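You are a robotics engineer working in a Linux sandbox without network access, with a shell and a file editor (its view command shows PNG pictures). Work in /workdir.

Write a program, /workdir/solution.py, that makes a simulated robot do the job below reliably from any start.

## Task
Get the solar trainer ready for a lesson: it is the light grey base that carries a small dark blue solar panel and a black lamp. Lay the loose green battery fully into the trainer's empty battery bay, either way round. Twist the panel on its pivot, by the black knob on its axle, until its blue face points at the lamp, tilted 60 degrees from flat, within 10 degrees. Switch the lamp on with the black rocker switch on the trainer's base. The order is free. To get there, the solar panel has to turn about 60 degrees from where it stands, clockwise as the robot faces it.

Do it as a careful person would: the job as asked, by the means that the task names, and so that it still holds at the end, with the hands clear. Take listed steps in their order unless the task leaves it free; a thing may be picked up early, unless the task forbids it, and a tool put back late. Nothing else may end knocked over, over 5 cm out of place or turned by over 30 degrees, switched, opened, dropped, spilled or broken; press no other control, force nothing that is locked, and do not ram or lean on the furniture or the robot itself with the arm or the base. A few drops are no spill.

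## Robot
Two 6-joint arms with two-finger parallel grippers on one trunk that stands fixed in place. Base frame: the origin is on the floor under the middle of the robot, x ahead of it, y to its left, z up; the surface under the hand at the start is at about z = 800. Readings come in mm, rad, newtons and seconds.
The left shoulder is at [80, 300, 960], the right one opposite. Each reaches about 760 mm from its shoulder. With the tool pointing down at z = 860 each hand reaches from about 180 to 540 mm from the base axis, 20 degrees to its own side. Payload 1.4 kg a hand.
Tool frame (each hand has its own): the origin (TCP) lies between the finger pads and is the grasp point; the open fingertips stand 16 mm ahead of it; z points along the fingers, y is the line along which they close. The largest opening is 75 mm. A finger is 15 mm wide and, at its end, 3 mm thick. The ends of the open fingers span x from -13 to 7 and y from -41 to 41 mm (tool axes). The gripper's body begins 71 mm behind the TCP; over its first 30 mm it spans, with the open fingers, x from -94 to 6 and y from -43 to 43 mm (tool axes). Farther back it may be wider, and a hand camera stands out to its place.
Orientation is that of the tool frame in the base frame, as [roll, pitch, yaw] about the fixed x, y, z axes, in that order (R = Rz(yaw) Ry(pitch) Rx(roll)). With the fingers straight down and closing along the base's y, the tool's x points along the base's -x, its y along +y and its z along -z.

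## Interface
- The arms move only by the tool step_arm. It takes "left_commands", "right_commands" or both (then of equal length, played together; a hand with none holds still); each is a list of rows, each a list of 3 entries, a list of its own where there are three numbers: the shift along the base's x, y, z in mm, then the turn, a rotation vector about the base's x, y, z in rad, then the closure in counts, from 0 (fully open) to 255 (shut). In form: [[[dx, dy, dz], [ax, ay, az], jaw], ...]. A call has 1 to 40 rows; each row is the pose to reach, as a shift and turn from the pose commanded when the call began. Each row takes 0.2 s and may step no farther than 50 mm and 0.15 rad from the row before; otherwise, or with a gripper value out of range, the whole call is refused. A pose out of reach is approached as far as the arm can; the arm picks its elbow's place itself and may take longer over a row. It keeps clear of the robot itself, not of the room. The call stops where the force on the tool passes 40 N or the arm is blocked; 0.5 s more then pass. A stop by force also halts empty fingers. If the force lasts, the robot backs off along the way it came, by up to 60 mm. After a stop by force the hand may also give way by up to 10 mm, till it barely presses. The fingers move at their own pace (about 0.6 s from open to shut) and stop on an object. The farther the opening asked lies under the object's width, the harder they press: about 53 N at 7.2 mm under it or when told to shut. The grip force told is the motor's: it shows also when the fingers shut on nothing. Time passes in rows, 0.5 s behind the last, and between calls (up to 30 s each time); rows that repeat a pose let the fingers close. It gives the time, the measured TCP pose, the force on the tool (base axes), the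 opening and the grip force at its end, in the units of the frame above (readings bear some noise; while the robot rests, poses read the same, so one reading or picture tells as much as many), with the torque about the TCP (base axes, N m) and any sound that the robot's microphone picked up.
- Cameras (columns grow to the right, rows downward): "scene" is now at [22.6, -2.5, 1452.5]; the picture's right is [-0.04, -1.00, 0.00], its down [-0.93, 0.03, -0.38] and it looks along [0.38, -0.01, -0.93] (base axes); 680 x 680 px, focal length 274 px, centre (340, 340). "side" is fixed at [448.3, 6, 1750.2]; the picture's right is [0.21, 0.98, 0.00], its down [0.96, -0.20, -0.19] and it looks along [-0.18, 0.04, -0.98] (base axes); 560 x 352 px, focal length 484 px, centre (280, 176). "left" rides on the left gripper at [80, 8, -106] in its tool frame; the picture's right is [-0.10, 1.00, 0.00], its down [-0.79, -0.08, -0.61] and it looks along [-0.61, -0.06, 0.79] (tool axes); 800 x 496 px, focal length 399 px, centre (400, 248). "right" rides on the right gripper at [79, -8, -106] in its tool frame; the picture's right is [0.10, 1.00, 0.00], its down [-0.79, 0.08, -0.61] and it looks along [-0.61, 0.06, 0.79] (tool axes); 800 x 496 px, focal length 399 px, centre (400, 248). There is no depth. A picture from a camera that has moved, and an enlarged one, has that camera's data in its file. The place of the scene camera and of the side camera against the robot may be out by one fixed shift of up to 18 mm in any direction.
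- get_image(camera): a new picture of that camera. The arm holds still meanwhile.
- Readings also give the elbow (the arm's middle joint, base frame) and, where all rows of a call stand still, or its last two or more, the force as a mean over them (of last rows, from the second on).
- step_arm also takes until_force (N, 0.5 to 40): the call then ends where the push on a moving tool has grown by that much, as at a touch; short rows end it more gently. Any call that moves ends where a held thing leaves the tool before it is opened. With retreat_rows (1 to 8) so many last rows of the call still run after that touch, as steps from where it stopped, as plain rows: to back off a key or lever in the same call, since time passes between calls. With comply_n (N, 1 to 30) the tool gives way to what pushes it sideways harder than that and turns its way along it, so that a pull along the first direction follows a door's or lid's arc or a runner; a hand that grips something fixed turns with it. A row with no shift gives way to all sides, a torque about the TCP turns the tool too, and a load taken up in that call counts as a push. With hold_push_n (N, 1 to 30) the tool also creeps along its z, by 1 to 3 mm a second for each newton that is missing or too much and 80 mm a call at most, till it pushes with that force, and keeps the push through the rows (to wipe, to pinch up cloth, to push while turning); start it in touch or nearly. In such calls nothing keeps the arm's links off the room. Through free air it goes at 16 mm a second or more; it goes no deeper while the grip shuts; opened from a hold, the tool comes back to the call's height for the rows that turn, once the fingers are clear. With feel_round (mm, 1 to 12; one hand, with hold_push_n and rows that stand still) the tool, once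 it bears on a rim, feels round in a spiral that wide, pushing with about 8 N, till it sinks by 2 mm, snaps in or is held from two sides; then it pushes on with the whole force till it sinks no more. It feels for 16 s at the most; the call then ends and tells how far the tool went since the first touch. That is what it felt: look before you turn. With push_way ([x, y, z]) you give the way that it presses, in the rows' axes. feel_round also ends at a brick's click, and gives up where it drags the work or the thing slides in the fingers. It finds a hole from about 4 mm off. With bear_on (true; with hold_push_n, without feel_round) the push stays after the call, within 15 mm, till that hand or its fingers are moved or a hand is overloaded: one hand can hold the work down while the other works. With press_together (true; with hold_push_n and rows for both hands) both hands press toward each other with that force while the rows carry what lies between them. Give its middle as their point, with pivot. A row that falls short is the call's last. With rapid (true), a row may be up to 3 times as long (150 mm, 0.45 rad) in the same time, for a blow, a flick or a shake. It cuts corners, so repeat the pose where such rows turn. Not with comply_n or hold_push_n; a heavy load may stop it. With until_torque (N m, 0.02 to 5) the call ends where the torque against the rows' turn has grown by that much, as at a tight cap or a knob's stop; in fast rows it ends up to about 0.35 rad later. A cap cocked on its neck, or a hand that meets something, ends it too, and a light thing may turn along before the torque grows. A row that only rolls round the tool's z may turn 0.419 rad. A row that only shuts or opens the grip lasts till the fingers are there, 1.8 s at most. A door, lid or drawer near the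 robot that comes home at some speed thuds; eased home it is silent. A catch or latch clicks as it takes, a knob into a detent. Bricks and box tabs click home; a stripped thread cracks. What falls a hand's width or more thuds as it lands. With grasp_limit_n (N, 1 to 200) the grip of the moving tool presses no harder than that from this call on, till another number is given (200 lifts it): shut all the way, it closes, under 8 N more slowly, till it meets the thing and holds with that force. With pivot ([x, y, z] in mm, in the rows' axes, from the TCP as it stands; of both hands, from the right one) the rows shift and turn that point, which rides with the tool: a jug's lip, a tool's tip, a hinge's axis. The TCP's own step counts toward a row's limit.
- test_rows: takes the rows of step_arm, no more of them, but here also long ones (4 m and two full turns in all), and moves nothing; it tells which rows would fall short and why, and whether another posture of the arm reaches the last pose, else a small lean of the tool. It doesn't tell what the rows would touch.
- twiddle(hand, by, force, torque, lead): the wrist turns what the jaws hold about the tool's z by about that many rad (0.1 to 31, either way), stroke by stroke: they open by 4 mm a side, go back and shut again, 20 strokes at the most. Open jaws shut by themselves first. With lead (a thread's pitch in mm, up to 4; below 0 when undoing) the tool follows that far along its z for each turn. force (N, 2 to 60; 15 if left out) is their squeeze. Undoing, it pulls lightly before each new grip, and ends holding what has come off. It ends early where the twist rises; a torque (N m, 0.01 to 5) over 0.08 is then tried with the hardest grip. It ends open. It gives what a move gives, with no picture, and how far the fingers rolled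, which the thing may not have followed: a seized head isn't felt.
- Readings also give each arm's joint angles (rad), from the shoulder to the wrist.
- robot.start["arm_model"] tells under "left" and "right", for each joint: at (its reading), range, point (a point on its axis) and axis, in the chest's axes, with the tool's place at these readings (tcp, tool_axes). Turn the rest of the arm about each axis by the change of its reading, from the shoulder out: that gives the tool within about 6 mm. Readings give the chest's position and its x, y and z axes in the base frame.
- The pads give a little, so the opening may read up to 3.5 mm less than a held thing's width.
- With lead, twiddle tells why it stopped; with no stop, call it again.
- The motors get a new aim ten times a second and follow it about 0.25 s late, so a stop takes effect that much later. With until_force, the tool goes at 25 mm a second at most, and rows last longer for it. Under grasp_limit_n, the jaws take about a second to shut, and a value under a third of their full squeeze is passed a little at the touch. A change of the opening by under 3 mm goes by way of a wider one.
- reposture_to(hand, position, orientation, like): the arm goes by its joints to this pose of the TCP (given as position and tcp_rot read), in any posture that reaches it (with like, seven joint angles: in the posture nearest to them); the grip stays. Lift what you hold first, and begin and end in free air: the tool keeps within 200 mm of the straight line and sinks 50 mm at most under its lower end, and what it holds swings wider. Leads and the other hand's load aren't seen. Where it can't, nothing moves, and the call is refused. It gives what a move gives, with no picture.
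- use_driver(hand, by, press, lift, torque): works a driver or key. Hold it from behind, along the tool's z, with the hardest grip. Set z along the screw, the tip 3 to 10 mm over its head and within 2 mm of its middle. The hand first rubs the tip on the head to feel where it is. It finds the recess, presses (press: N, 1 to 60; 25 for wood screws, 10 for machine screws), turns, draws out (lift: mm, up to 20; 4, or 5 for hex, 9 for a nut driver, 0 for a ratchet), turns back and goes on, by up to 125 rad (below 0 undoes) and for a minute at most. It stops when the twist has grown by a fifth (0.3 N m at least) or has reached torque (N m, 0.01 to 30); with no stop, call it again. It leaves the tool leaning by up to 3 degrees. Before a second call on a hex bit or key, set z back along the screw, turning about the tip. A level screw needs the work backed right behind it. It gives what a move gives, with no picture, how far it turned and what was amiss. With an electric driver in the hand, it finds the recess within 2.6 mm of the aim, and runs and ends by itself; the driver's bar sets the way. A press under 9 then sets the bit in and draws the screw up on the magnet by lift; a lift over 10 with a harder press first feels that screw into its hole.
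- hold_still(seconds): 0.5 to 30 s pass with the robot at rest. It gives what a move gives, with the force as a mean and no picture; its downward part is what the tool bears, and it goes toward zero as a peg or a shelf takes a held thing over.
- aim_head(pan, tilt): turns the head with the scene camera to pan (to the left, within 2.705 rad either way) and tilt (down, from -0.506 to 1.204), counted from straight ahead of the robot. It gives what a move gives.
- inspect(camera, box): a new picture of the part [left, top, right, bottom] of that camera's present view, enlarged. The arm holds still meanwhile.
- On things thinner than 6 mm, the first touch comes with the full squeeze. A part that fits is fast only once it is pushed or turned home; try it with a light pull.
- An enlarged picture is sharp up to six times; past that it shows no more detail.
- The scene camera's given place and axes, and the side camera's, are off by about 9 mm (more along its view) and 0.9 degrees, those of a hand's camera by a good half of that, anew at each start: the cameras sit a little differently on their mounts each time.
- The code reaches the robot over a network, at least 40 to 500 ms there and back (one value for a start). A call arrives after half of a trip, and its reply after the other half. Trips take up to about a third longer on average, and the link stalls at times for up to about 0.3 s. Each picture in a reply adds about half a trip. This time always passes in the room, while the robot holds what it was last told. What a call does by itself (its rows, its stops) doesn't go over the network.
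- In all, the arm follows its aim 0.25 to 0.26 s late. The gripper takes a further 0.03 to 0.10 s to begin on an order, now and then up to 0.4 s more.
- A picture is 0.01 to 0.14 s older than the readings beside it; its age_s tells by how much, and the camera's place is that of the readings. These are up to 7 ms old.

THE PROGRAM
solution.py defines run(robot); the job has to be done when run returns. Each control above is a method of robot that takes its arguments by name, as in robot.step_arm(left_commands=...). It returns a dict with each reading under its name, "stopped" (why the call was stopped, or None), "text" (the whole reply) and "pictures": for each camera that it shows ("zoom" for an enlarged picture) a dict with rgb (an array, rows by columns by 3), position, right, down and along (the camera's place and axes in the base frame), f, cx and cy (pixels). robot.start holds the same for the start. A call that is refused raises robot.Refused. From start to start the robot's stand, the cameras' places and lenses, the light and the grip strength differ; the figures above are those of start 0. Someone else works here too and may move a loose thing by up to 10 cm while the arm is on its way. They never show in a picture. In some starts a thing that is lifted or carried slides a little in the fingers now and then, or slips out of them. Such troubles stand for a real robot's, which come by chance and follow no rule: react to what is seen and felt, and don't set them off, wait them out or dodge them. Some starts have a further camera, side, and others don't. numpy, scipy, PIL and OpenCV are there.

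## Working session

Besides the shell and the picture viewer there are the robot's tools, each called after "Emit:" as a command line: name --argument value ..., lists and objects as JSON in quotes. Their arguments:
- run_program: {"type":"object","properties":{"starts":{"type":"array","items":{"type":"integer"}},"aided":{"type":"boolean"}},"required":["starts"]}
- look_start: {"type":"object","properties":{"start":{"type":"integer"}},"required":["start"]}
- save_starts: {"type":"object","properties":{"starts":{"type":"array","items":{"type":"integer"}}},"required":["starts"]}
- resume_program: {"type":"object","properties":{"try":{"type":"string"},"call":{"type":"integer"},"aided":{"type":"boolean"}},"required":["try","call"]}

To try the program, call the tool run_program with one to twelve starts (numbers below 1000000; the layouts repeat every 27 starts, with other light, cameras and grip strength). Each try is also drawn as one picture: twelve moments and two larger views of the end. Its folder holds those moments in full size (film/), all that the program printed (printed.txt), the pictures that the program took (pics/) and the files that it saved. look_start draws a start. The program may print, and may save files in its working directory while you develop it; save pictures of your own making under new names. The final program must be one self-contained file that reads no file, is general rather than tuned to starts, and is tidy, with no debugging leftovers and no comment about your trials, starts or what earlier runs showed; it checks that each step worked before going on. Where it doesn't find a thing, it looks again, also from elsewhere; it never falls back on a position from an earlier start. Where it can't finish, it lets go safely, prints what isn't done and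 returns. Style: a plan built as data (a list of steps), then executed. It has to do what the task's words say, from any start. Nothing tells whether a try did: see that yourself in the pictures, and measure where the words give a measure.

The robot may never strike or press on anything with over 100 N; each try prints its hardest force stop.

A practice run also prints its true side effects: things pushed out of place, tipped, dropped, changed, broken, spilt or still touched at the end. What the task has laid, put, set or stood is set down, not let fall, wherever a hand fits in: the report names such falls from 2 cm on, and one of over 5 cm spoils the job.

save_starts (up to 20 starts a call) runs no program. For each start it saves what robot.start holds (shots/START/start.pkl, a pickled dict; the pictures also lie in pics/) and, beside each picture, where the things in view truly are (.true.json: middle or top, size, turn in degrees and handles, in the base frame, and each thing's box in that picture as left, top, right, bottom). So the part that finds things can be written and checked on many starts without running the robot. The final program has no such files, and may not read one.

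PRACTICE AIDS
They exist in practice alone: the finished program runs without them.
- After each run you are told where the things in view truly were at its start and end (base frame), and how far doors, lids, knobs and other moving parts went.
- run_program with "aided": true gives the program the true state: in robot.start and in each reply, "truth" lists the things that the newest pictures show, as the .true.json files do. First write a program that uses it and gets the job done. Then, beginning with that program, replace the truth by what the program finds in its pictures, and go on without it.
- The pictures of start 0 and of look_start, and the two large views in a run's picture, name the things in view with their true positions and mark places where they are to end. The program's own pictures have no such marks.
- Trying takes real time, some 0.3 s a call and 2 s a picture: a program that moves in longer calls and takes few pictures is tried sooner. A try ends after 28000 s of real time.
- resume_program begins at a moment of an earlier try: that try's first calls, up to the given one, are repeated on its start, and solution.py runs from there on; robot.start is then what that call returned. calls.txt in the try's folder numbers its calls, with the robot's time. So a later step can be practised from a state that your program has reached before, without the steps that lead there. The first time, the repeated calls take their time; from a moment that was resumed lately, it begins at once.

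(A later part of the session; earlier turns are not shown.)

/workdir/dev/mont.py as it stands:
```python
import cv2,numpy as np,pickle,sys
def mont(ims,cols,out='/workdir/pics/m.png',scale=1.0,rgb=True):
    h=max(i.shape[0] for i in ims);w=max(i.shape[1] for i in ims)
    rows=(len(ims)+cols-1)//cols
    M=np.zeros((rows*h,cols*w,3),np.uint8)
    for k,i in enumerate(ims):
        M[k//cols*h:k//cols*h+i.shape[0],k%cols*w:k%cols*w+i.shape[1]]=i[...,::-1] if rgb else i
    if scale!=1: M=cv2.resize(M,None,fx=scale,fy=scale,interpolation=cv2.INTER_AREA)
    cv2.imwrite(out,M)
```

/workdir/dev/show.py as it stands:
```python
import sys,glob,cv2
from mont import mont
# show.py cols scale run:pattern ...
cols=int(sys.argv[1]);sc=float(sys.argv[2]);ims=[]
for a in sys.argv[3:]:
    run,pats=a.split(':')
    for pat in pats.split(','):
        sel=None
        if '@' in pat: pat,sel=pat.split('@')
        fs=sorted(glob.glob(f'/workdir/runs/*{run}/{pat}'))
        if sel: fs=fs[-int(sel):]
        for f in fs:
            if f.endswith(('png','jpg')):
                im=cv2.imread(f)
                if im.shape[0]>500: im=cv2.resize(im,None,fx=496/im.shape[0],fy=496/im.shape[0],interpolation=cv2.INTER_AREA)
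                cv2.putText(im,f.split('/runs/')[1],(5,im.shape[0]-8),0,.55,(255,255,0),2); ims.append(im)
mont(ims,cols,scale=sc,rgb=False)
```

```bash
cd /workdir/runs; grep -v '^ \|Traceback' 009_start0/log.txt | tail -n 4 | cut -c1-200; grep -v '^ \|Traceback' 009_start1/log.txt | tail -n +9 | sed 's/  */ /g' | cut -c1-190; cd ../dev; python show.py 2 .8 '009_start0:ov_*@1' '009_start1:pics/*zoom.png@2,pics/*right.png@2,ov_*cell0*@1'
```

```text
[40 67s] cam 0.86/149 [-1.6 -2.   0.2] [ 0.1 -0.1 -0. ] panel 59.6
[41 67s] cell 0.59/55 [-116.3 -261.6    7.4] yaw -0.1 tilt 0.4 true [-115. -260.    7.] -90.0 90
<run_path>.Trouble: the cell is no longer where it was

[9 15s] l 24 [254.6 -59.6 -26.4] tip [ 39.9 115.9 133. ] F -8 -4 -1 w 39.8 | dq -17 1316 -1403 419 -918 23 | e 3 15 -15 11 -13 3 | lag -3 -7 5 2 -5 -4
[10 15s] cam 0.90/216 [-13.5 3.1 -2. ] [-0.5 -2. -0.5] panel 0.3
[11 20s] l 12 [ 19.4 -36.7 -29.2] tip [47.1 79.4 99.1] F 6 3 -1 w 39.8 | dq 105 -184 419 -534 131 314 | e 2 -8 -10 7 8 2 | lag 0 7 -5 6 -5 4
[12 21s] l 5 [0.5 5.5 3.9] tip [ 47.1 83.3 104.1] F -2 -2 -2 w 39.8 | dq -5 0 -28 35 12 -7 | e -1 -13 2 -10 11 2 | lag 0 -7 -5 6 5 -4
[12 21s] settled, off [-0.5 0.2 1.3] [-0.3 0.4 0. ]
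[13 21s] cam 0.98/196 [-0.4 -2. 0.2] [-0.1 0.7 -0.7] panel 0.2
[14 23s] l 7 [ 7.9 -13.9 -13.7] tip [55.4 68.9 92.3] F 4 2 0 w 39.8 | dq 29 -1 47 -116 19 58 | e 2 -5 5 -5 4 3 | lag -2 -7 5 -6 5 -4
[15 25s] l 4 [-2.9 2. -4.8] tip [52.9 70. 88.5] F 3 1 1 w 39.8 | dq -5 0 15 -3 -2 0 | e 0 6 -11 14 -2 -5 | lag 1 1 5 -1 -3 -3
[16 26s] l 4 [ 0.6 -3.4 1.6] tip [52.1 67.8 90.4] F -5 -1 -1 w 39.8 | dq 5 0 -8 12 0 -4 | e 2 10 -15 10 -6 -9 | lag -1 7 -5 6 -5 -4
[16 26s] settled, off [-1.6 -1.1 0.3] [0.1 0.4 0. ]
[17 26s] cam 0.93/165 [-0.3 1.5 0.1] [ 0.3 -0.1 0.2] panel 0.2
[18 28s] l 7 [ 5.2 -13.2 -12.2] tip [58.9 57. 85.3] F -1 1 2 w 39.8 | dq 26 12 7 -56 -1 30 | e 1 24 -11 7 -7 -2 | lag 1 7 -5 2 -5 -4
[19 30s] l 4 [-0.4 3.8 -4.2] tip [56.7 58.4 76.6] F -4 -1 0 w 39.8 | dq -3 19 -2 7 -2 -2 | e -2 17 -19 12 -3 -6 | lag 1 7 0 -1 -5 3
[20 32s] l 5 [ 3.5 -1.6 7. ] tip [59.2 57.8 79.7] F -3 -1 0 w 39.8 | dq 2 0 -11 2 0 0 | e 0 5 -12 1 -2 -3 | lag -3 0 -5 3 -2 -1
[20 32s] settled, off [ 0.9 -0.5 -0.8] [ 0. -0. -0.1]
[21 34s] l 4 [0. 0. 0.] tip [59.8 57.8 79.4] F -4 0 0 w 23.0 | dq 1 0 0 -3 3 0 | e 0 4 -10 3 -3 0 | lag -1 -7 2 -6 0 2
[21 34s] grip (0,) 23.0 28.8 tip [58.9 57.6 79.2]
[22 34s] cam 0.90/134 [-0.4 -0.3 0.5] [ 0.1 0.2 -0. ] panel 0.2
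[23 39s] l 17 [-0. -4.5 2.5] tip [59.5 60. 79.2] F -8 2 -2 w 23.1 | dq 217 -61 -116 158 720 -10 | e 3 4 -10 2 6 -6 | lag -1 -7 3 -4 -1 4
[24 39s] cam 0.99/292 [1.8 1.5 1.6] [-0.3 1.3 -0.7] panel 38.1
[25 42s] l 11 [-0. -2.9 -0. ] tip [59.1 61.2 79.4] F -7 3 -2 w 23.1 | dq 132 77 -133 112 394 17 | e 6 9 -12 1 16 -4 | lag 2 7 -5 6 4 -4
[26 42s] cam 0.97/231 [ 1.8 -0.1 0.4] [-0.2 0.9 0. ] panel 59.0
[27 44s] l 4 [0. 0. 0.] tip [59.9 62.1 78.2] F 0 0 -1 w 39.9 | dq -1 0 0 0 -2 2 | e 8 9 -12 2 16 -6 | lag 4 7 -5 6 5 2
[27 44s] grip (40,) 39.9 0.0 tip [58.9 62.2 77.9]
[28 48s] l 15 [-23.6 -16.6 74.6] tip [ 36.6 43.6 143.7] F 0 0 -1 w 39.9 | dq 50 -32 -208 267 19 38 | e 2 -9 -17 8 8 0 | lag 4 7 -5 6 4 0
[29 53s] l 21 [-249.4 141.3 10.3] tip [-209.3 182.3 162.7] F 2 0 2 w 39.9 | dq -506 -1120 1376 -314 -345 -401 | e -6 -5 4 9 -9 -5 | lag -3 -7 -5 6 -4 4
[30 53s] cam 0.99/804 [-0.6 0. 0.5] [-0. -0. 0.] panel 59.0
[30 53s] panel 59.1 59.0
[32 53s] cell 0.85/83 [-105.3 -260.1 7. ] yaw -179.4 tilt 0.1 true [-115. -260. 7.] -90.0 90
[32 53s] cell 0.98/94 [-115.5 -260.1 7. ] yaw 0.4 tilt 0.6 true [-115. -260. 7.] -90.0 90
[33 61s] l 27 [ 90.1 -442.7 -117.7] tip [-119.7 -259.8 49. ] F -4 5 0 w 27.8 | dq 1190 1005 -789 -216 421 1126 | e 1 22 -26 15 6 -1 | lag -4 -5 5 -6 -5 -4
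[34 61s] cam 0.92/245 [-1.4 3.1 -1.4] [ 1.3 -0.1 -0.4] panel 59.1
[35 61s] cell 0.94/88 [-115.6 -259.6 7.3] yaw -0.3 tilt 0.4 true [-115. -260. 7.] -90.0 90
[36 64s] l 8 [ 5.2 -4.1 -25.8] tip [-115.2 -261.2 22.8] F -3 4 0 w 27.8 | dq -1 67 -16 -48 0 -5 | e 0 10 -2 -7 3 -7 | lag -3 7 -5 6 5 -4
[37 65s] l 4 [-0.2 1.2 2.5] tip [-115.4 -260.9 19.3] F 2 -4 0 w 27.8 | dq 0 -2 17 -21 0 -7 | e -1 -2 -4 5 4 -7 | lag -4 -5 5 -6 1 -4
[37 65s] settled, off [-0.3 -1.2 -5.1] [ 0. 0. -0.1]
[38 65s] cam 0.88/153 [-1.8 -2.1 -0.4] [ 0.1 0. -0. ] panel 59.1
[39 65s] cell 0.89/84 [-117.5 -260.5 7.7] yaw -0.1 tilt -0.0 true [-115. -260. 7.] -90.0 90
[40 67s] l 5 [ -0.3 0.7 -11. ] tip [-116.4 -262.8 15.2] F 0 -1 2 w 27.8 | dq -4 2 14 -19 -6 5 | e -3 10 3 -5 -6 -2 | lag -4 -7 3 6 2 -4
[41 69s] l 4 [-1.3 3.5 1.5] tip [-119. -258.3 13.4] F -2 2 -1 w 27.8 | dq -2 0 4 16 0 -2 | e -3 3 3 -8 -5 -7 | lag -4 5 5 -4 -5 1
[41 69s] settled, off [-1.9 2.2 -0.4] [ 0.6 0.4 -0. ]
[42 69s] cam 0.89/152 [-0.6 -0.7 0.3] [-0. -0. 0.] panel 59.1
[43 69s] cell 0.63/59 [-116.2 -260.7 7.1] yaw -0.2 tilt 0.2 true [-115. -260. 7.] -90.0 90
[44 71s] l 6 [ 3.8 0.1 -11.9] tip [-114.5 -261.6 7.6] F 0 -1 2 w 27.8 | dq -5 8 12 -44 0 -9 | e -2 13 8 -8 1 -6 | lag -4 -2 5 -6 -5 -4
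[45 72s] l 4 [-3.1 -0.4 1.3] tip [-115.7 -261.7 7.3] F 1 -2 3 w 27.8 | dq 4 0 2 0 0 2 | e 0 8 10 -4 0 -3 | lag -2 7 5 -6 2 -3
[45 72s] settled, off [ 0. -1. 1.2] [-0.1 -0.1 -0. ]
[46 74s] l 4 [0. 0. 0.] tip [-115.8 -261.5 7.4] F 2 -1 2 w 12.8 | dq 0 -1 2 -1 2 -2 | e 0 11 5 2 0 2 | lag 0 2 5 -2 1 1
[46 74s] grip (0,) 12.8 25.9 tip [-116.7 -261.5 6.9]
[47 77s] l 8 [ 1.4 -1.8 26.7] tip [-118.2 -258.5 18.8] F 3 -4 -1 w 12.8 | dq 0 -11 -34 64 0 -1 | e 0 -16 -3 1 -1 -3 | lag 0 5 -1 4 1 4
[47 77s] settled, off [-2.4 3.1 -8.6] [1. 0.7 0. ]
[48 82s] l 23 [ -7.9 218. 38.8] tip [-126.2 -45.6 62.4] F 4 -1 0 w 12.8 | dq -587 -592 758 -232 -543 -379 | e -2 -11 2 6 -9 -5 | lag -1 -7 -5 4 -1 -1
[49 82s] cam 0.96/241 [ 0.3 -0.1 1.1] [-0.8 -0.8 0.1] panel 59.1
[50 82s] cell 0.59/16 [-125.9 -46.9 65.3] yaw 1.0 tilt -12.5 true [-126. -47. 65.] -89.0 77
[51 84s] l 5 [ 0.6 4. -9.2] tip [-127.6 -42.6 58.6] F -2 0 -1 w 12.8 | dq -8 30 -18 28 -10 -33 | e -4 2 -4 -2 -7 -4 | lag -4 -7 5 -6 -5 -4
[51 84s] settled, off [-3.9 0.2 0. ] [ 0.3 0.9 -0.2]
[52 84s] cam 0.95/231 [ 0. -0. 0.4] [-0.2 -0. -0. ] panel 59.1
[53 84s] cell 0.56/15 [-128.8 -43.3 59.2] yaw -0.4 tilt -14.1 true [-129. -43. 59.] -90.0 75
[54 89s] l 18 [89. 0.3 -0.3] tip [-37.9 -42.4 61.5] F -5 1 0 w 12.8 | dq -72 295 -436 148 -18 -65 | e -2 8 -3 -3 -6 -1 | lag -4 7 -1 -6 -4 -3
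[55 90s] l 4 [-0.3 -0.7 -4.4] tip [-35.7 -44. 60.5] F 0 0 2 w 12.8 | dq 4 2 4 -17 2 5 | e -1 12 2 0 1 2 | lag -3 7 1 -6 -3 -1
[56 92s] l 4 [-2. 1.9 -1.3] tip [-40.3 -42.1 55.4] F -4 0 0 w 12.8 | dq -2 8 3 14 0 -1 | e -4 6 -2 -2 -4 -4 | lag -1 7 5 -3 5 2
[56 92s] settled, off [-3.5 0.7 -3.1] [ 0.3 1. -0. ]
[57 92s] cam 0.81/281 [ 0.5 -0.5 -0.1] [ 0.1 -0. 0.1] panel 59.1
[58 92s] cell 0.59/16 [-41.2 -42.5 55.4] yaw 0.1 tilt -14.9 true [-41. -42. 55.] -90.0 75
[59 94s] l 4 [ 2.5 -1.2 -2.8] tip [-35.4 -43.5 50.7] F 2 0 -1 w 12.8 | dq 0 0 24 -51 0 0 | e -1 -7 11 -8 1 -2 | lag -4 1 1 -5 -1 -3
[60 95s] l 4 [-1.1 0.6 -0.2] tip [-37.5 -42.9 48.4] F 3 0 0 w 12.8 | dq 0 0 9 -3 0 0 | e -1 -12 9 -8 3 -2 | lag -1 -7 5 -6 5 -2
[61 97s] l 4 [ 1.6 -0.2 3.8] tip [-37.4 -42.6 48.5] F 2 0 -1 w 12.8 | dq 0 -1 0 0 4 0 | e -1 -15 0 0 2 -3 | lag 0 -7 4 -6 5 -2
[61 97s] settled, off [-0.9 0.2 -2. ] [0.1 0.2 0. ]
[62 97s] cam 0.81/280 [ 0.1 0.4 -0.1] [ 0. 0.2 -0. ] panel 59.1
[63 97s] cell 0.69/20 [-39.4 -42.4 48.5] yaw -0.0 tilt -14.0 true [-39. -43. 48.] -90.0 76
[64 99s] l 6 [ -1.7 -1. -12.1] tip [-36.4 -42.7 45.1] F 0 1 2 w 12.8 | dq 0 1 14 -23 0 0 | e 2 0 12 -13 3 4 | lag -1 -7 -5 2 3 -3
[64 99s] settled, off [-0.3 0.2 0.9] [-0.1 0.1 -0.1]
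[65 99s] cam 0.81/277 [-0.2 0.1 0.1] [ 0. -0.1 0. ] panel 59.1
[66 99s] cell 0.69/20 [-38.7 -42.6 45.9] yaw -0.1 tilt -13.5 true [-38. -43. 45.] -90.0 77
[67 101s] l 5 [7.9 1.7 0.9] tip [-31.3 -42.2 45.7] F -4 0 0 w 12.8 | dq -4 16 -28 9 0 -2 | e -3 10 -6 -2 1 -4 | lag 2 7 5 -6 5 4
[68 102s] l 4 [ 2.7 -3.3 -1.4] tip [-31.2 -43.6 43.7] F -2 2 1 w 12.8 | dq 6 11 -10 7 0 2 | e -1 8 -4 -18 -1 0 | lag -2 7 -5 5 3 -4
[68 102s] settled, off [-1.5 -0.6 -0.2] [ 0.1 0.3 -0.1]
[69 102s] cam 0.82/282 [0.4 0.2 0. ] [-0.1 -0. 0.1] panel 59.1
[70 102s] cell 0.66/19 [-33.4 -43.3 44.7] yaw -0.1 tilt -13.9 true [-32. -44. 44.] -90.0 76
[71 105s] l 4 [0. 0. 0.] tip [-28.6 -45.8 45.1] F -3 0 1 w 19.8 | dq -2 1 -2 -7 -11 0 | e -1 7 1 -11 10 0 | lag -1 6 -3 -6 1 0
[71 105s] grip (20,) 19.8 0.1 tip [-29.6 -45.9 44.9]
[72 107s] l 9 [-9.5 11.3 37.2] tip [-38.4 -34.3 70.1] F 0 1 -2 w 19.8 | dq -18 -66 -7 89 2 -16 | e -3 -18 -8 8 2 -7 | lag -1 4 2 0 5 -1
[73 107s] cam 0.84/370 [-0.5 -0.7 -0.1] [-0. 0.1 -0.2] panel 59.1
[74 107s] cell 0.93/89 [-40.2 -42.2 43.1] yaw -0.3 tilt -2.1 true [-34. -44. 37.] -90.0 90
[75 113s] l 21 [-174. 214.3 84.1] tip [-211.6 181.2 159.3] F -1 -2 -1 w 19.8 | dq -523 -761 485 302 115 -649 | e 2 0 -13 9 9 1 | lag -3 -7 -5 6 -4 -4
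[76 113s] cam 0.99/800 [ 0.1 -0.1 -0.1] [ 0. 0. -0.] panel 59.1
[77 120s] r 27 [234. 355.8 -60.5] tip [ -0.2 -199.5 81.2] F -5 -3 -1 w 0.0 | dq 869 1189 -1257 58 -36 1152 | e -2 13 -12 4 -3 -1 | lag -4 -6 -5 6 -5 -4
[78 120s] cam 0.97/307 [-16.7 6.4 -1.8] [-0.4 -0.8 -3.3] panel 59.1
[79 124s] r 19 [56.8 71.2 -6.3] tip [ 42.8 -123.9 80.1] F 1 0 2 w 0.0 | dq -35 127 -24 -416 -346 241 | e -2 15 -4 -4 -6 7 | lag -4 7 -5 6 -5 -4
[80 126s] r 4 [-2.9 -1.8 -3.5] tip [ 39.7 -125.3 74.4] F -4 -1 1 w 0.0 | dq -4 27 -31 42 -19 10 | e -3 15 -11 6 -6 4 | lag -4 7 -5 6 -5 4
[81 127s] r 4 [-0.2 0.7 4.8] tip [ 38.4 -124.7 75.2] F -5 -2 -1 w 0.0 | dq 2 0 -7 11 5 -2 | e -2 9 -17 9 -1 -5 | lag -3 7 -5 6 -3 0
[81 127s] settled, off [-1.1 1. -1.2] [-0.1 0.2 -0.2]
[82 127s] cam 0.98/279 [ 2.1 -2.4 2.3] [0.1 1.4 0.3] panel 59.1
[83 130s] r 9 [ 7.3 19.2 -22. ] tip [ 47.1 -108.8 57. ] F -7 -4 0 w 0.0 | dq 25 76 -70 -44 19 16 | e 3 3 11 -16 6 7 | lag -3 1 -5 6 2 -4
[84 131s] r 4 [ 0.1 -3.9 -1.3] tip [ 45.9 -111. 49.6] F 2 0 -1 w 0.0 | dq -2 -1 29 -21 6 3 | e -1 -6 6 -5 5 7 | lag 2 -6 5 -6 5 4
[85 133s] r 5 [-1.1 2.3 8.2] tip [ 45. -110.8 49.6] F -2 0 -2 w 0.0 | dq 2 0 0 4 0 2 | e 1 -15 -4 2 -3 1 | lag -2 -7 1 4 4 4
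[85 133s] settled, off [-0.6 -0.1 -5.8] [-0.1 0.4 -0.1]
[86 133s] cam 0.98/285 [ 0.2 -0.2 -0.3] [-0.2 -0. -0.2] panel 59.1
[86 133s] settled, off [-0.3 -0.8 -0.1] [-0.3 0.4 -0.2]
[87 133s] cam 0.98/284 [-0. 0. -0.] [-0. -0. -0.] panel 59.1
[88 135s] r 5 [ -0.9 0.5 -11.2] tip [ 47.6 -110.3 49.2] F 2 1 0 w 0.0 | dq 0 -2 7 -21 0 -3 | e 1 -5 17 -14 -10 2 | lag 0 -7 -5 6 -3 -2
[88 135s] settled, off [2. 0.4 2.9] [-0.1 -0.6 -0. ]
[89 137s] !! heard click
[89 137s] r 5 [-1.9 -0.9 -8. ] tip [ 46.2 -111.3 40.9] F 5 2 0 w 0.0 | dq -2 -2 41 -40 -6 5 | e 1 5 -8 14 -10 3 | lag 0 3 5 -6 -5 -1
[89 137s] settled, off [ 0.6 -0.5 -2.5] [ 0.3 -0.3 -0.3]
[89 137s] settled, off [ 0.6 -0.5 -0.5] [ 0.3 -0.3 -0.3]
[90 138s] r 4 [-0.9 1.1 -1.9] tip [ 45. -110.7 42.6] F -7 -3 0 w 0.0 | dq 2 5 -21 26 0 -2 | e 2 10 -3 1 -8 -2 | lag 0 7 -5 6 -5 0
[90 138s] settled, off [-0.6 0. 3.3] [-0.1 0.2 -0.1]
[91 140s] r 4 [ 0.8 -1.7 -4.6] tip [ 45.5 -111.5 42. ] F -1 -1 1 w 0.0 | dq -2 0 1 -2 0 -2 | e 1 14 4 -7 -7 -1 | lag 2 7 1 -6 -2 -4
[91 140s] settled, off [-0.1 -0.8 2.7] [-0. 0.1 -0. ]
[92 141s] r 4 [-0.2 1.6 -2.9] tip [ 45.3 -110.8 40.7] F -5 -2 1 w 0.0 | dq 2 4 -1 -2 -1 0 | e 3 16 6 -12 -2 1 | lag 0 7 5 -6 -1 -3
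[92 141s] settled, off [-0.3 -0.1 1.4] [ 0.1 0.2 -0.1]
[93 143s] r 8 [ 2.3 -0.3 26.9] tip [ 46.2 -110.8 52.4] F 0 1 -1 w 0.0 | dq -2 3 -54 58 0 -1 | e 2 -14 11 -6 -2 -1 | lag 2 7 5 -6 4 -1
[93 143s] settled, off [ 0.6 -0.1 -5. ] [-0.2 0.4 0.1]
[94 145s] r 8 [ -6.8 -14.9 22. ] tip [ 39.2 -123.9 70.9] F 6 3 -1 w 0.0 | dq -14 -96 108 -11 -6 -16 | e -2 -23 15 -5 -5 -2 | lag 1 -7 5 1 4 -2
[95 145s] cam 1.00/313 [-0.8 1.3 -0.1] [0.2 0.2 0.3] panel 59.1
[97 149s] r 11 [-36.3 -73.3 7.9] tip [ 1.4 -200.5 88.4] F -4 -3 0 w 0.0 | dq 3 4 -278 583 307 -323 | e 3 3 6 -4 3 -4 | lag -3 -7 5 0 1 -4
[98 155s] r 27 [-234.8 -354.6 50.1] tip [-232.6 -558.2 134.5] F -2 3 -1 w 0.0 | dq -810 -1281 1522 -237 77 -1099 | e -1 3 -5 1 -4 -5 | lag 4 -7 5 -6 5 1
[99 155s] cam 0.99/805 [-0.1 0. -0. ] [-0. -0. -0.] panel 59.1
[99 155s] panel 59.1 59.0
```

View /workdir/pics/m.png

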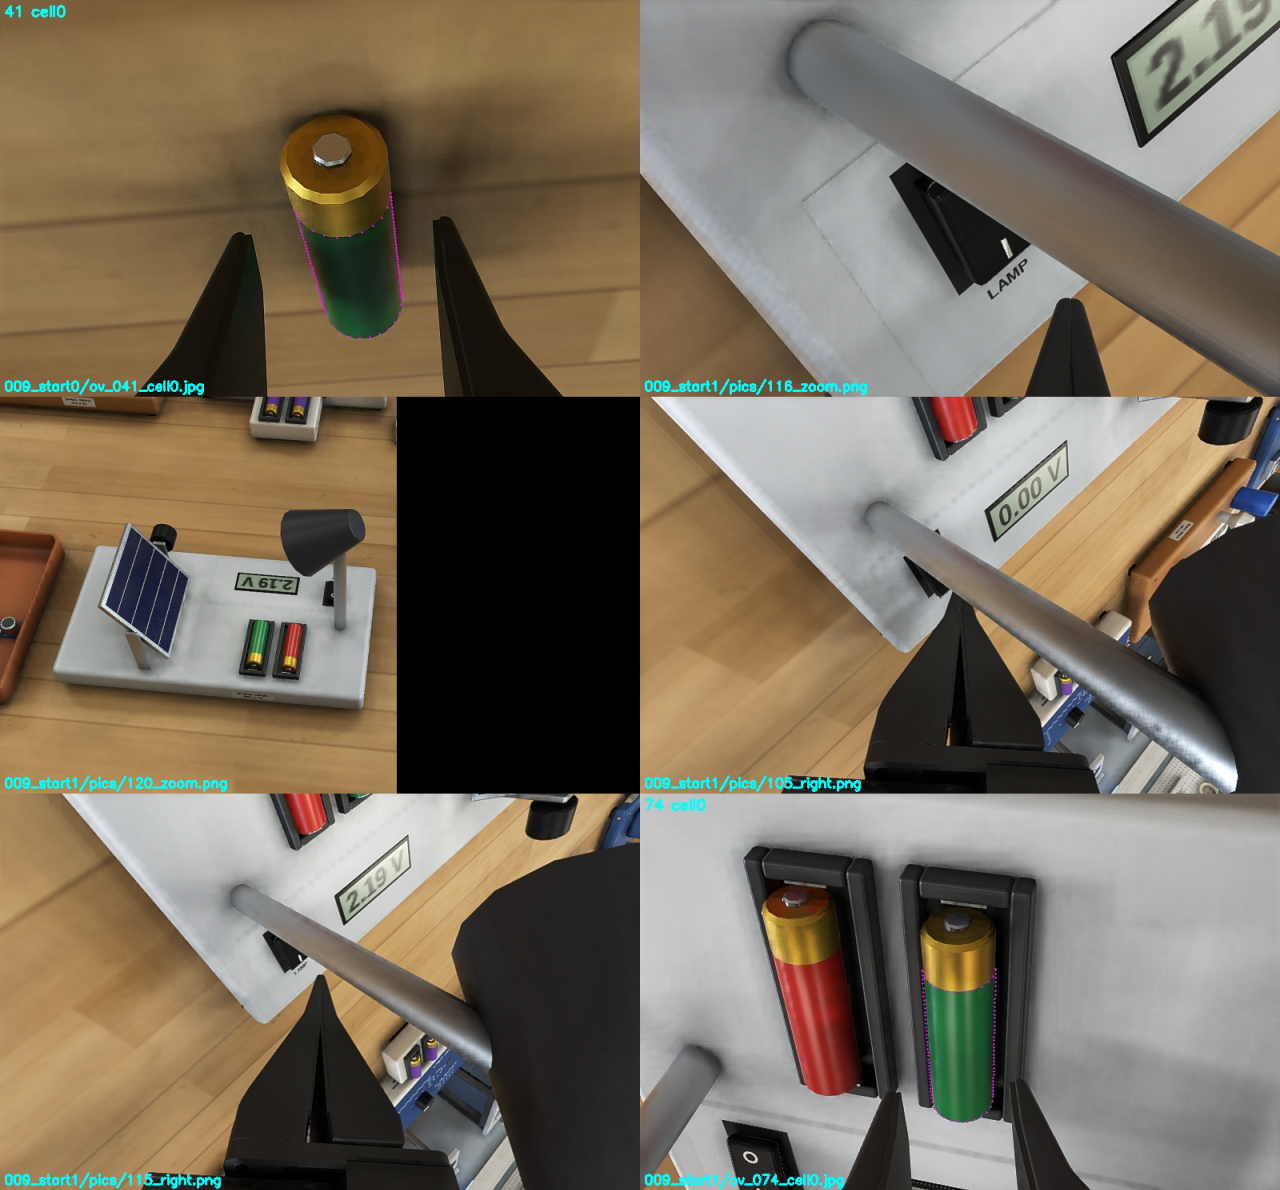

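```bash
cd /workdir/dev; cat mk.sh; wc -l *.py; cat p0_head.py p1_vision.py
```

```text
#!/bin/bash
cd /workdir/dev; cat p0_head.py p1_vision.py p2_models.py p3_arm.py p4_world.py p5_job.py "$@" > ../solution.py; cd ..; python -c "import solution" && rm -rf __pycache__
    49 ba.py
    27 ba2.py
    74 ba3.py
    26 cellfit.py
    42 clear.py
    13 clear2.py
    66 dbg.py
    27 exp1.py
    30 exp2.py
    42 exp3.py
    15 fing.py
    49 fing2.py
   107 fit.py
    13 hand.py
    17 handview.py
    39 kin.py
     9 mont.py
    30 mv.py
    26 offl.py
   384 old_job.py
     8 p0_head.py
   255 p1_vision.py
    89 p2_models.py
   210 p3_arm.py
   212 p4_world.py
   202 p5_job.py
    24 play.py
    14 reach.py
    12 rep.py
    17 show.py
    13 t1.py
    21 t2.py
    22 t3.py
    31 t4.py
    14 t5.py
    10 t6.py
     8 tools.py
  2247 total
from collections import namedtuple
from itertools import product

import cv2
import numpy as np
from scipy.spatial import ConvexHull
from scipy.spatial.transform import Rotation

# ---------------------------------------------------------------- geometry

X_AXIS, Y_AXIS, Z_AXIS = np.eye(3)


def unit(v):
    v = np.asarray(v, float)
    return v / np.maximum(np.linalg.norm(v, axis=-1, keepdims=True), 1e-12)


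def turn(rotvec):
    return Rotation.from_rotvec(rotvec).as_matrix()


def about(axis, degrees):
    return turn(np.radians(degrees) * np.asarray(axis, float))


def rotvec_of(matrix):
    return Rotation.from_matrix(matrix).as_rotvec()


class Pose:
    """A rigid placement: calling it maps local points to the outer frame."""

    def __init__(self, p=(0, 0, 0), R=np.eye(3)):
        self.p, self.R = np.array(p, float), R

    def __call__(self, points):
        return np.asarray(points, float) @ self.R.T + self.p

    def __matmul__(self, other):
        return Pose(self(other.p), self.R @ other.R)

    def inverse(self):
        return Pose(-self.p @ self.R, self.R.T)

    def shifted(self, shift):
        return Pose(self.p + shift, self.R)

    def nudged(self, change, centre=None):
        """Shifted by change[:3] and turned by the rotation vector change[3:] about a centre."""
        centre = self.p if centre is None else centre
        spin = turn(change[3:6])
        return Pose(centre + spin @ (self.p - centre) + change[:3], spin @ self.R)


def box(centre, size):
    return np.array(list(product((-.5, .5), repeat=3))) * size + centre


def rounded_box(centre, size, bevel):
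    return np.vstack([box(centre, np.array(size) - 2 * bevel * (1 - axis)) for axis in np.eye(3)])


def cone(a, b, radius_a, radius_b, sides=24):
    a, b = np.array(a, float), np.array(b, float)
    w = unit(b - a)
    u = unit(np.cross(w, Z_AXIS if abs(w[2]) < .9 else X_AXIS))
    angle = np.arange(sides) * 2 * np.pi / sides
    ring = np.outer(np.cos(angle), u) + np.outer(np.sin(angle), np.cross(w, u))
    return np.vstack([a + radius_a * ring, b + radius_b * ring])


class Solid:
    """A convex body, with points spread along its edges.

    cue names the picture channel in which its outline shows (None: it only hides things).
    joints lists the normals of faces at which it goes on into another body.
    """

    def __init__(self, name, vertices, cue=None, joints=(), spacing=1.5):
        self.name, self.cue = name, cue
        hull = ConvexHull(vertices)
        faces = hull.equations
        self.planes = faces[np.unique(faces.round(4), axis=0, return_index=True)[1]]
        samples = []
        for f, (corners, neighbours) in enumerate(zip(hull.simplices, hull.neighbors)):
            for k, g in enumerate(neighbours):
                if g > f and faces[f, :3] @ faces[g, :3] < .99999:
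                    a, b = vertices[np.delete(corners, k)]
                    count = max(1, int(np.linalg.norm(b - a) / spacing))
                    samples += [(a + (b - a) * (i + .5) / count, unit(b - a), faces[f, :3], faces[g, :3])
                                for i in range(count)]
        samples = np.array(samples)
        self.points, self.tangents, self.normals = samples[:, 0], samples[:, 1], samples[:, 2:]
        self.at_joint = np.zeros(self.normals.shape[:2], bool)
        for normal in joints:
            self.at_joint |= self.normals @ normal > .999

    def outline(self, eye):
        """The indices of the edge points on its outline, and the outward direction at each."""
        facing = (np.einsum('ijk,ik->ij', self.normals, eye - self.points) > 0) & ~self.at_joint
        index = np.flatnonzero(facing[:, 0] != facing[:, 1])
        normals, joint = self.normals[index], self.at_joint[index]
        share = np.where(joint.any(1, keepdims=True), joint, True)
        return index, (normals * share[..., None]).sum(1)

    def entry(self, eye, points, margin):
        """How far along each ray from the eye (1 at its point) this body begins; inf for a miss."""
        slope = (points - eye) @ self.planes[:, :3].T
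        t = (margin - self.planes[:, :3] @ eye - self.planes[:, 3]) / np.where(abs(slope) < 1e-9, 1e-9, slope)
        enter = np.where(slope < 0, t, -np.inf).max(1)
        leave = np.where(slope >= 0, t, np.inf).min(1)
        return np.where((enter < leave) & (leave > 0), enter, np.inf)

    def distance(self, points):
        return (points @ self.planes[:, :3].T + self.planes[:, 3]).max(1)


# ---------------------------------------------------------------- fitting outlines to pictures

class Picture:
    """A picture with its lens, and channels that rise across the outline of each kind of part."""

    def __init__(self, data):
        self.rgb = data['rgb']
        self.f = float(data['f'])
        self.centre = np.array([data['cx'], data['cy']]) - .5
        self.size = np.array(self.rgb.shape[1::-1])
        axes = np.array([data['right'], data['down'], data['along']]).T
        self.told = Pose(data['position'], Rotation.from_matrix(axes).as_matrix())
        r, g, b = cv2.split(cv2.GaussianBlur(self.rgb.astype(np.float32), (0, 0), .8))
        dark = 16 * np.sqrt((r + g + b) / 3 + 10)
        self.cues = {'dark': dark, 'finger': dark, 'face': dark, 'rocker': dark,
                     'grey': 200 * (r - b) / (r + b + 30),
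                     'green': 200 * (r - g) / (r + g + 30)}

    def pixels(self, camera, points):
        local = (points - camera.p) @ camera.R
        return self.centre + self.f * local[..., :2] / np.maximum(local[..., 2:], 1e-3)

    def on_level(self, camera, pixels, height):
        """Where the rays through these pixels meet the level z = height."""
        flat = (np.asarray(pixels, float) - self.centre) / self.f
        rays = np.concatenate([flat, np.ones_like(flat[..., :1])], -1) @ camera.R.T
        return camera.p + rays * (height - camera.p[2]) / np.minimum(rays[..., 2:], -1e-6)

    def outlines(self, camera, parts, cues):
        """For each part with one of these cues: its number, unhidden outline points and their normals."""
        found = []
        for number, (solid, pose) in enumerate(parts):
            if solid.cue not in cues:
                continue
            index, outward = solid.outline(pose.inverse()(camera.p))
            if solid.cue == 'finger':
                free = ~solid.at_joint[index].any(1)
                index, outward = index[free], outward[free]
            points = pose(solid.points[index])
            spots = self.pixels(camera, points)
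            keep = ((points - camera.p) @ camera.R[:, 2] > 20) & (spots > 5).all(1) & (spots < self.size - 6).all(1)
            for other, other_pose in parts:
                if other.name != solid.name and other.name not in RESTS_ON.get(solid.name, ()) and keep.any():
                    into = other_pose.inverse()
                    depth = other.entry(into(camera.p), into(points), 1.5)
                    keep &= depth > (1e6 if other.cue == solid.cue == 'dark' else 1)
            along = unit(self.pixels(camera, points + .1 * solid.tangents[index] @ pose.R.T) - spots)
            normals = along[:, ::-1] * [1, -1]
            side = ((self.pixels(camera, points + .1 * outward @ pose.R.T) - spots) * normals).sum(1)
            if keep.any():
                found.append((number, solid.points[index[keep]], (normals * np.sign(side)[:, None])[keep]))
        return found

    def edges(self, cue, spots, normals, reach, width):
        """The offset and contrast of the best rising edge along each normal; lines thinner than width don't count."""
        half = int(round(2 * max(width, 2)))
        steps = np.arange(-2 * int(reach) - half, 2 * int(reach) + half + 1) / 2
        profile = 0
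        for aside in (-1.2, 0, 1.2):
            grid = (spots + aside * normals[:, ::-1] * [1, -1])[:, None] + steps[None, :, None] * normals[:, None]
            profile = profile + cv2.remap(self.cues[cue], grid.astype(np.float32), None, cv2.INTER_LINEAR,
                                          borderMode=cv2.BORDER_REPLICATE) / 3
        inner = np.arange(half, len(steps) - half)
        before, here, after = (profile[:, inner + k + 1] - profile[:, inner + k - 1] for k in (-1, 0, 1))
        contrast = np.minimum(profile[:, inner + half] - profile[:, inner - half], 6 * here)
        contrast = np.where((here >= before) & (here > after), contrast, 0)
        best = np.arange(len(spots)), (contrast * np.exp(-.5 * (steps[inner] / reach) ** 2)).argmax(1)
        bend = np.minimum(before[best] - 2 * here[best] + after[best], -1e-6)
        return steps[inner][best[1]] + np.clip(.25 * (before[best] - after[best]) / bend, -.5, .5), contrast[best]

    def best_shifts(self, camera, parts, cues, reach, count):
        """The shifts in the picture, in pixels, at which the outlines match best."""
        step = max(1.5, reach / 20)
        line = np.arange(-reach, reach + step / 2, step)
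        shifts = np.stack(np.meshgrid(line, line), -1).reshape(-1, 2)
        score, slopes = np.zeros(len(shifts), np.float32), {}
        for number, points, normals in self.outlines(camera, parts, cues):
            solid, pose = parts[number]
            if solid.cue not in slopes:
                blurred = cv2.GaussianBlur(self.cues[solid.cue], (0, 0), step)
                slopes[solid.cue] = np.stack(np.gradient(blurred)[::-1], -1) * step
            spots = np.rint(self.pixels(camera, pose(points[::2]))[:, None] + shifts).astype(int).clip(0, self.size - 1)
            rise = (slopes[solid.cue][spots[..., 1], spots[..., 0]] * normals[::2, None]).sum(2)
            score += rise.clip(-10, 20).sum(0)
        grid = score.reshape(len(line), -1)
        peaks = np.flatnonzero(grid == cv2.dilate(grid, np.ones((3, 3))))
        return shifts[peaks[np.argsort(-score[peaks])[:count]]]


Fit = namedtuple('Fit', 'values share count')


def match_outlines(picture, scene, values, spread, cues, reach):
    """One row for each outline point: offset of its edge, trust, noise, agreement, and slopes by the values."""
    camera, parts = scene(values)
    seen = picture.outlines(camera, parts, cues)
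    if not seen:
        return np.zeros((0, 4 + len(values)))

    def place(v):
        eye, moved = scene(v)
        points = np.vstack([moved[number][1](local) for number, local, _ in seen])
        return picture.pixels(eye, points), picture.f / np.linalg.norm(points - eye.p, axis=1)

    spots, per_mm = place(values)
    normals = np.vstack([n for _, _, n in seen])
    owner = np.concatenate([[number] * len(local) for number, local, _ in seen])
    offset, contrast, trust = np.zeros((3, len(spots)))
    reach *= max(1, np.median(per_mm) / 3)
    for number, _, _ in seen:
        own, cue = owner == number, parts[number][0].cue
        offset[own], contrast[own] = picture.edges(cue, spots[own], normals[own], reach, per_mm[own].mean())
        trust[own] = np.clip((contrast[own] - 10) / 20, 0, 1) * (.06 if cue == 'grey' else .2)
    noise = np.maximum(.5, .25 * per_mm)
    agree = (abs(offset) < 2.5 * noise) & (contrast > 15)
    slopes = [((place(values + step)[0] - spots) * normals).sum(1) / step.sum() for step in np.diag(spread * 1e-3)]
    return np.column_stack([offset, trust, np.maximum(noise, reach / 4), agree, *slopes])


def fit_outlines(views, start, spread, cues, reaches=(12, 8, 5, 3, 2, 2)):
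    """Adjusts a scene's values until its outlines lie on the edges of the pictures.

    Each view is a picture and a function from the values to (camera, parts). The values are
    expected near zero, each within its spread. The result also tells the share and the count
    of the outline points that lie on an edge.
    """
    values, spread = np.array(start, float), np.array(spread, float)
    for reach in reaches:
        rows = np.vstack([match_outlines(picture, scene, values, spread, cues, reach) for picture, scene in views])
        if not len(rows):
            return Fit(values, 0., 0)
        (offset, trust, noise, agree), slopes = rows[:, :4].T, rows[:, 4:]
        change = np.zeros(len(values))
        for _ in range(5):
            weight = trust / (noise * (1 + ((offset - slopes @ change) / noise) ** 2 / 2)) ** 2
            change = np.linalg.solve(slopes.T @ (slopes * weight[:, None]) + np.diag(spread ** -2),
                                     slopes.T @ (weight * offset) - values / spread ** 2)
        values = values + change
    return Fit(values, float(agree.mean()), int(agree.sum()))


def best_fit(fits):
    return max(fits, key=lambda fit: fit.count * fit.share)
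```

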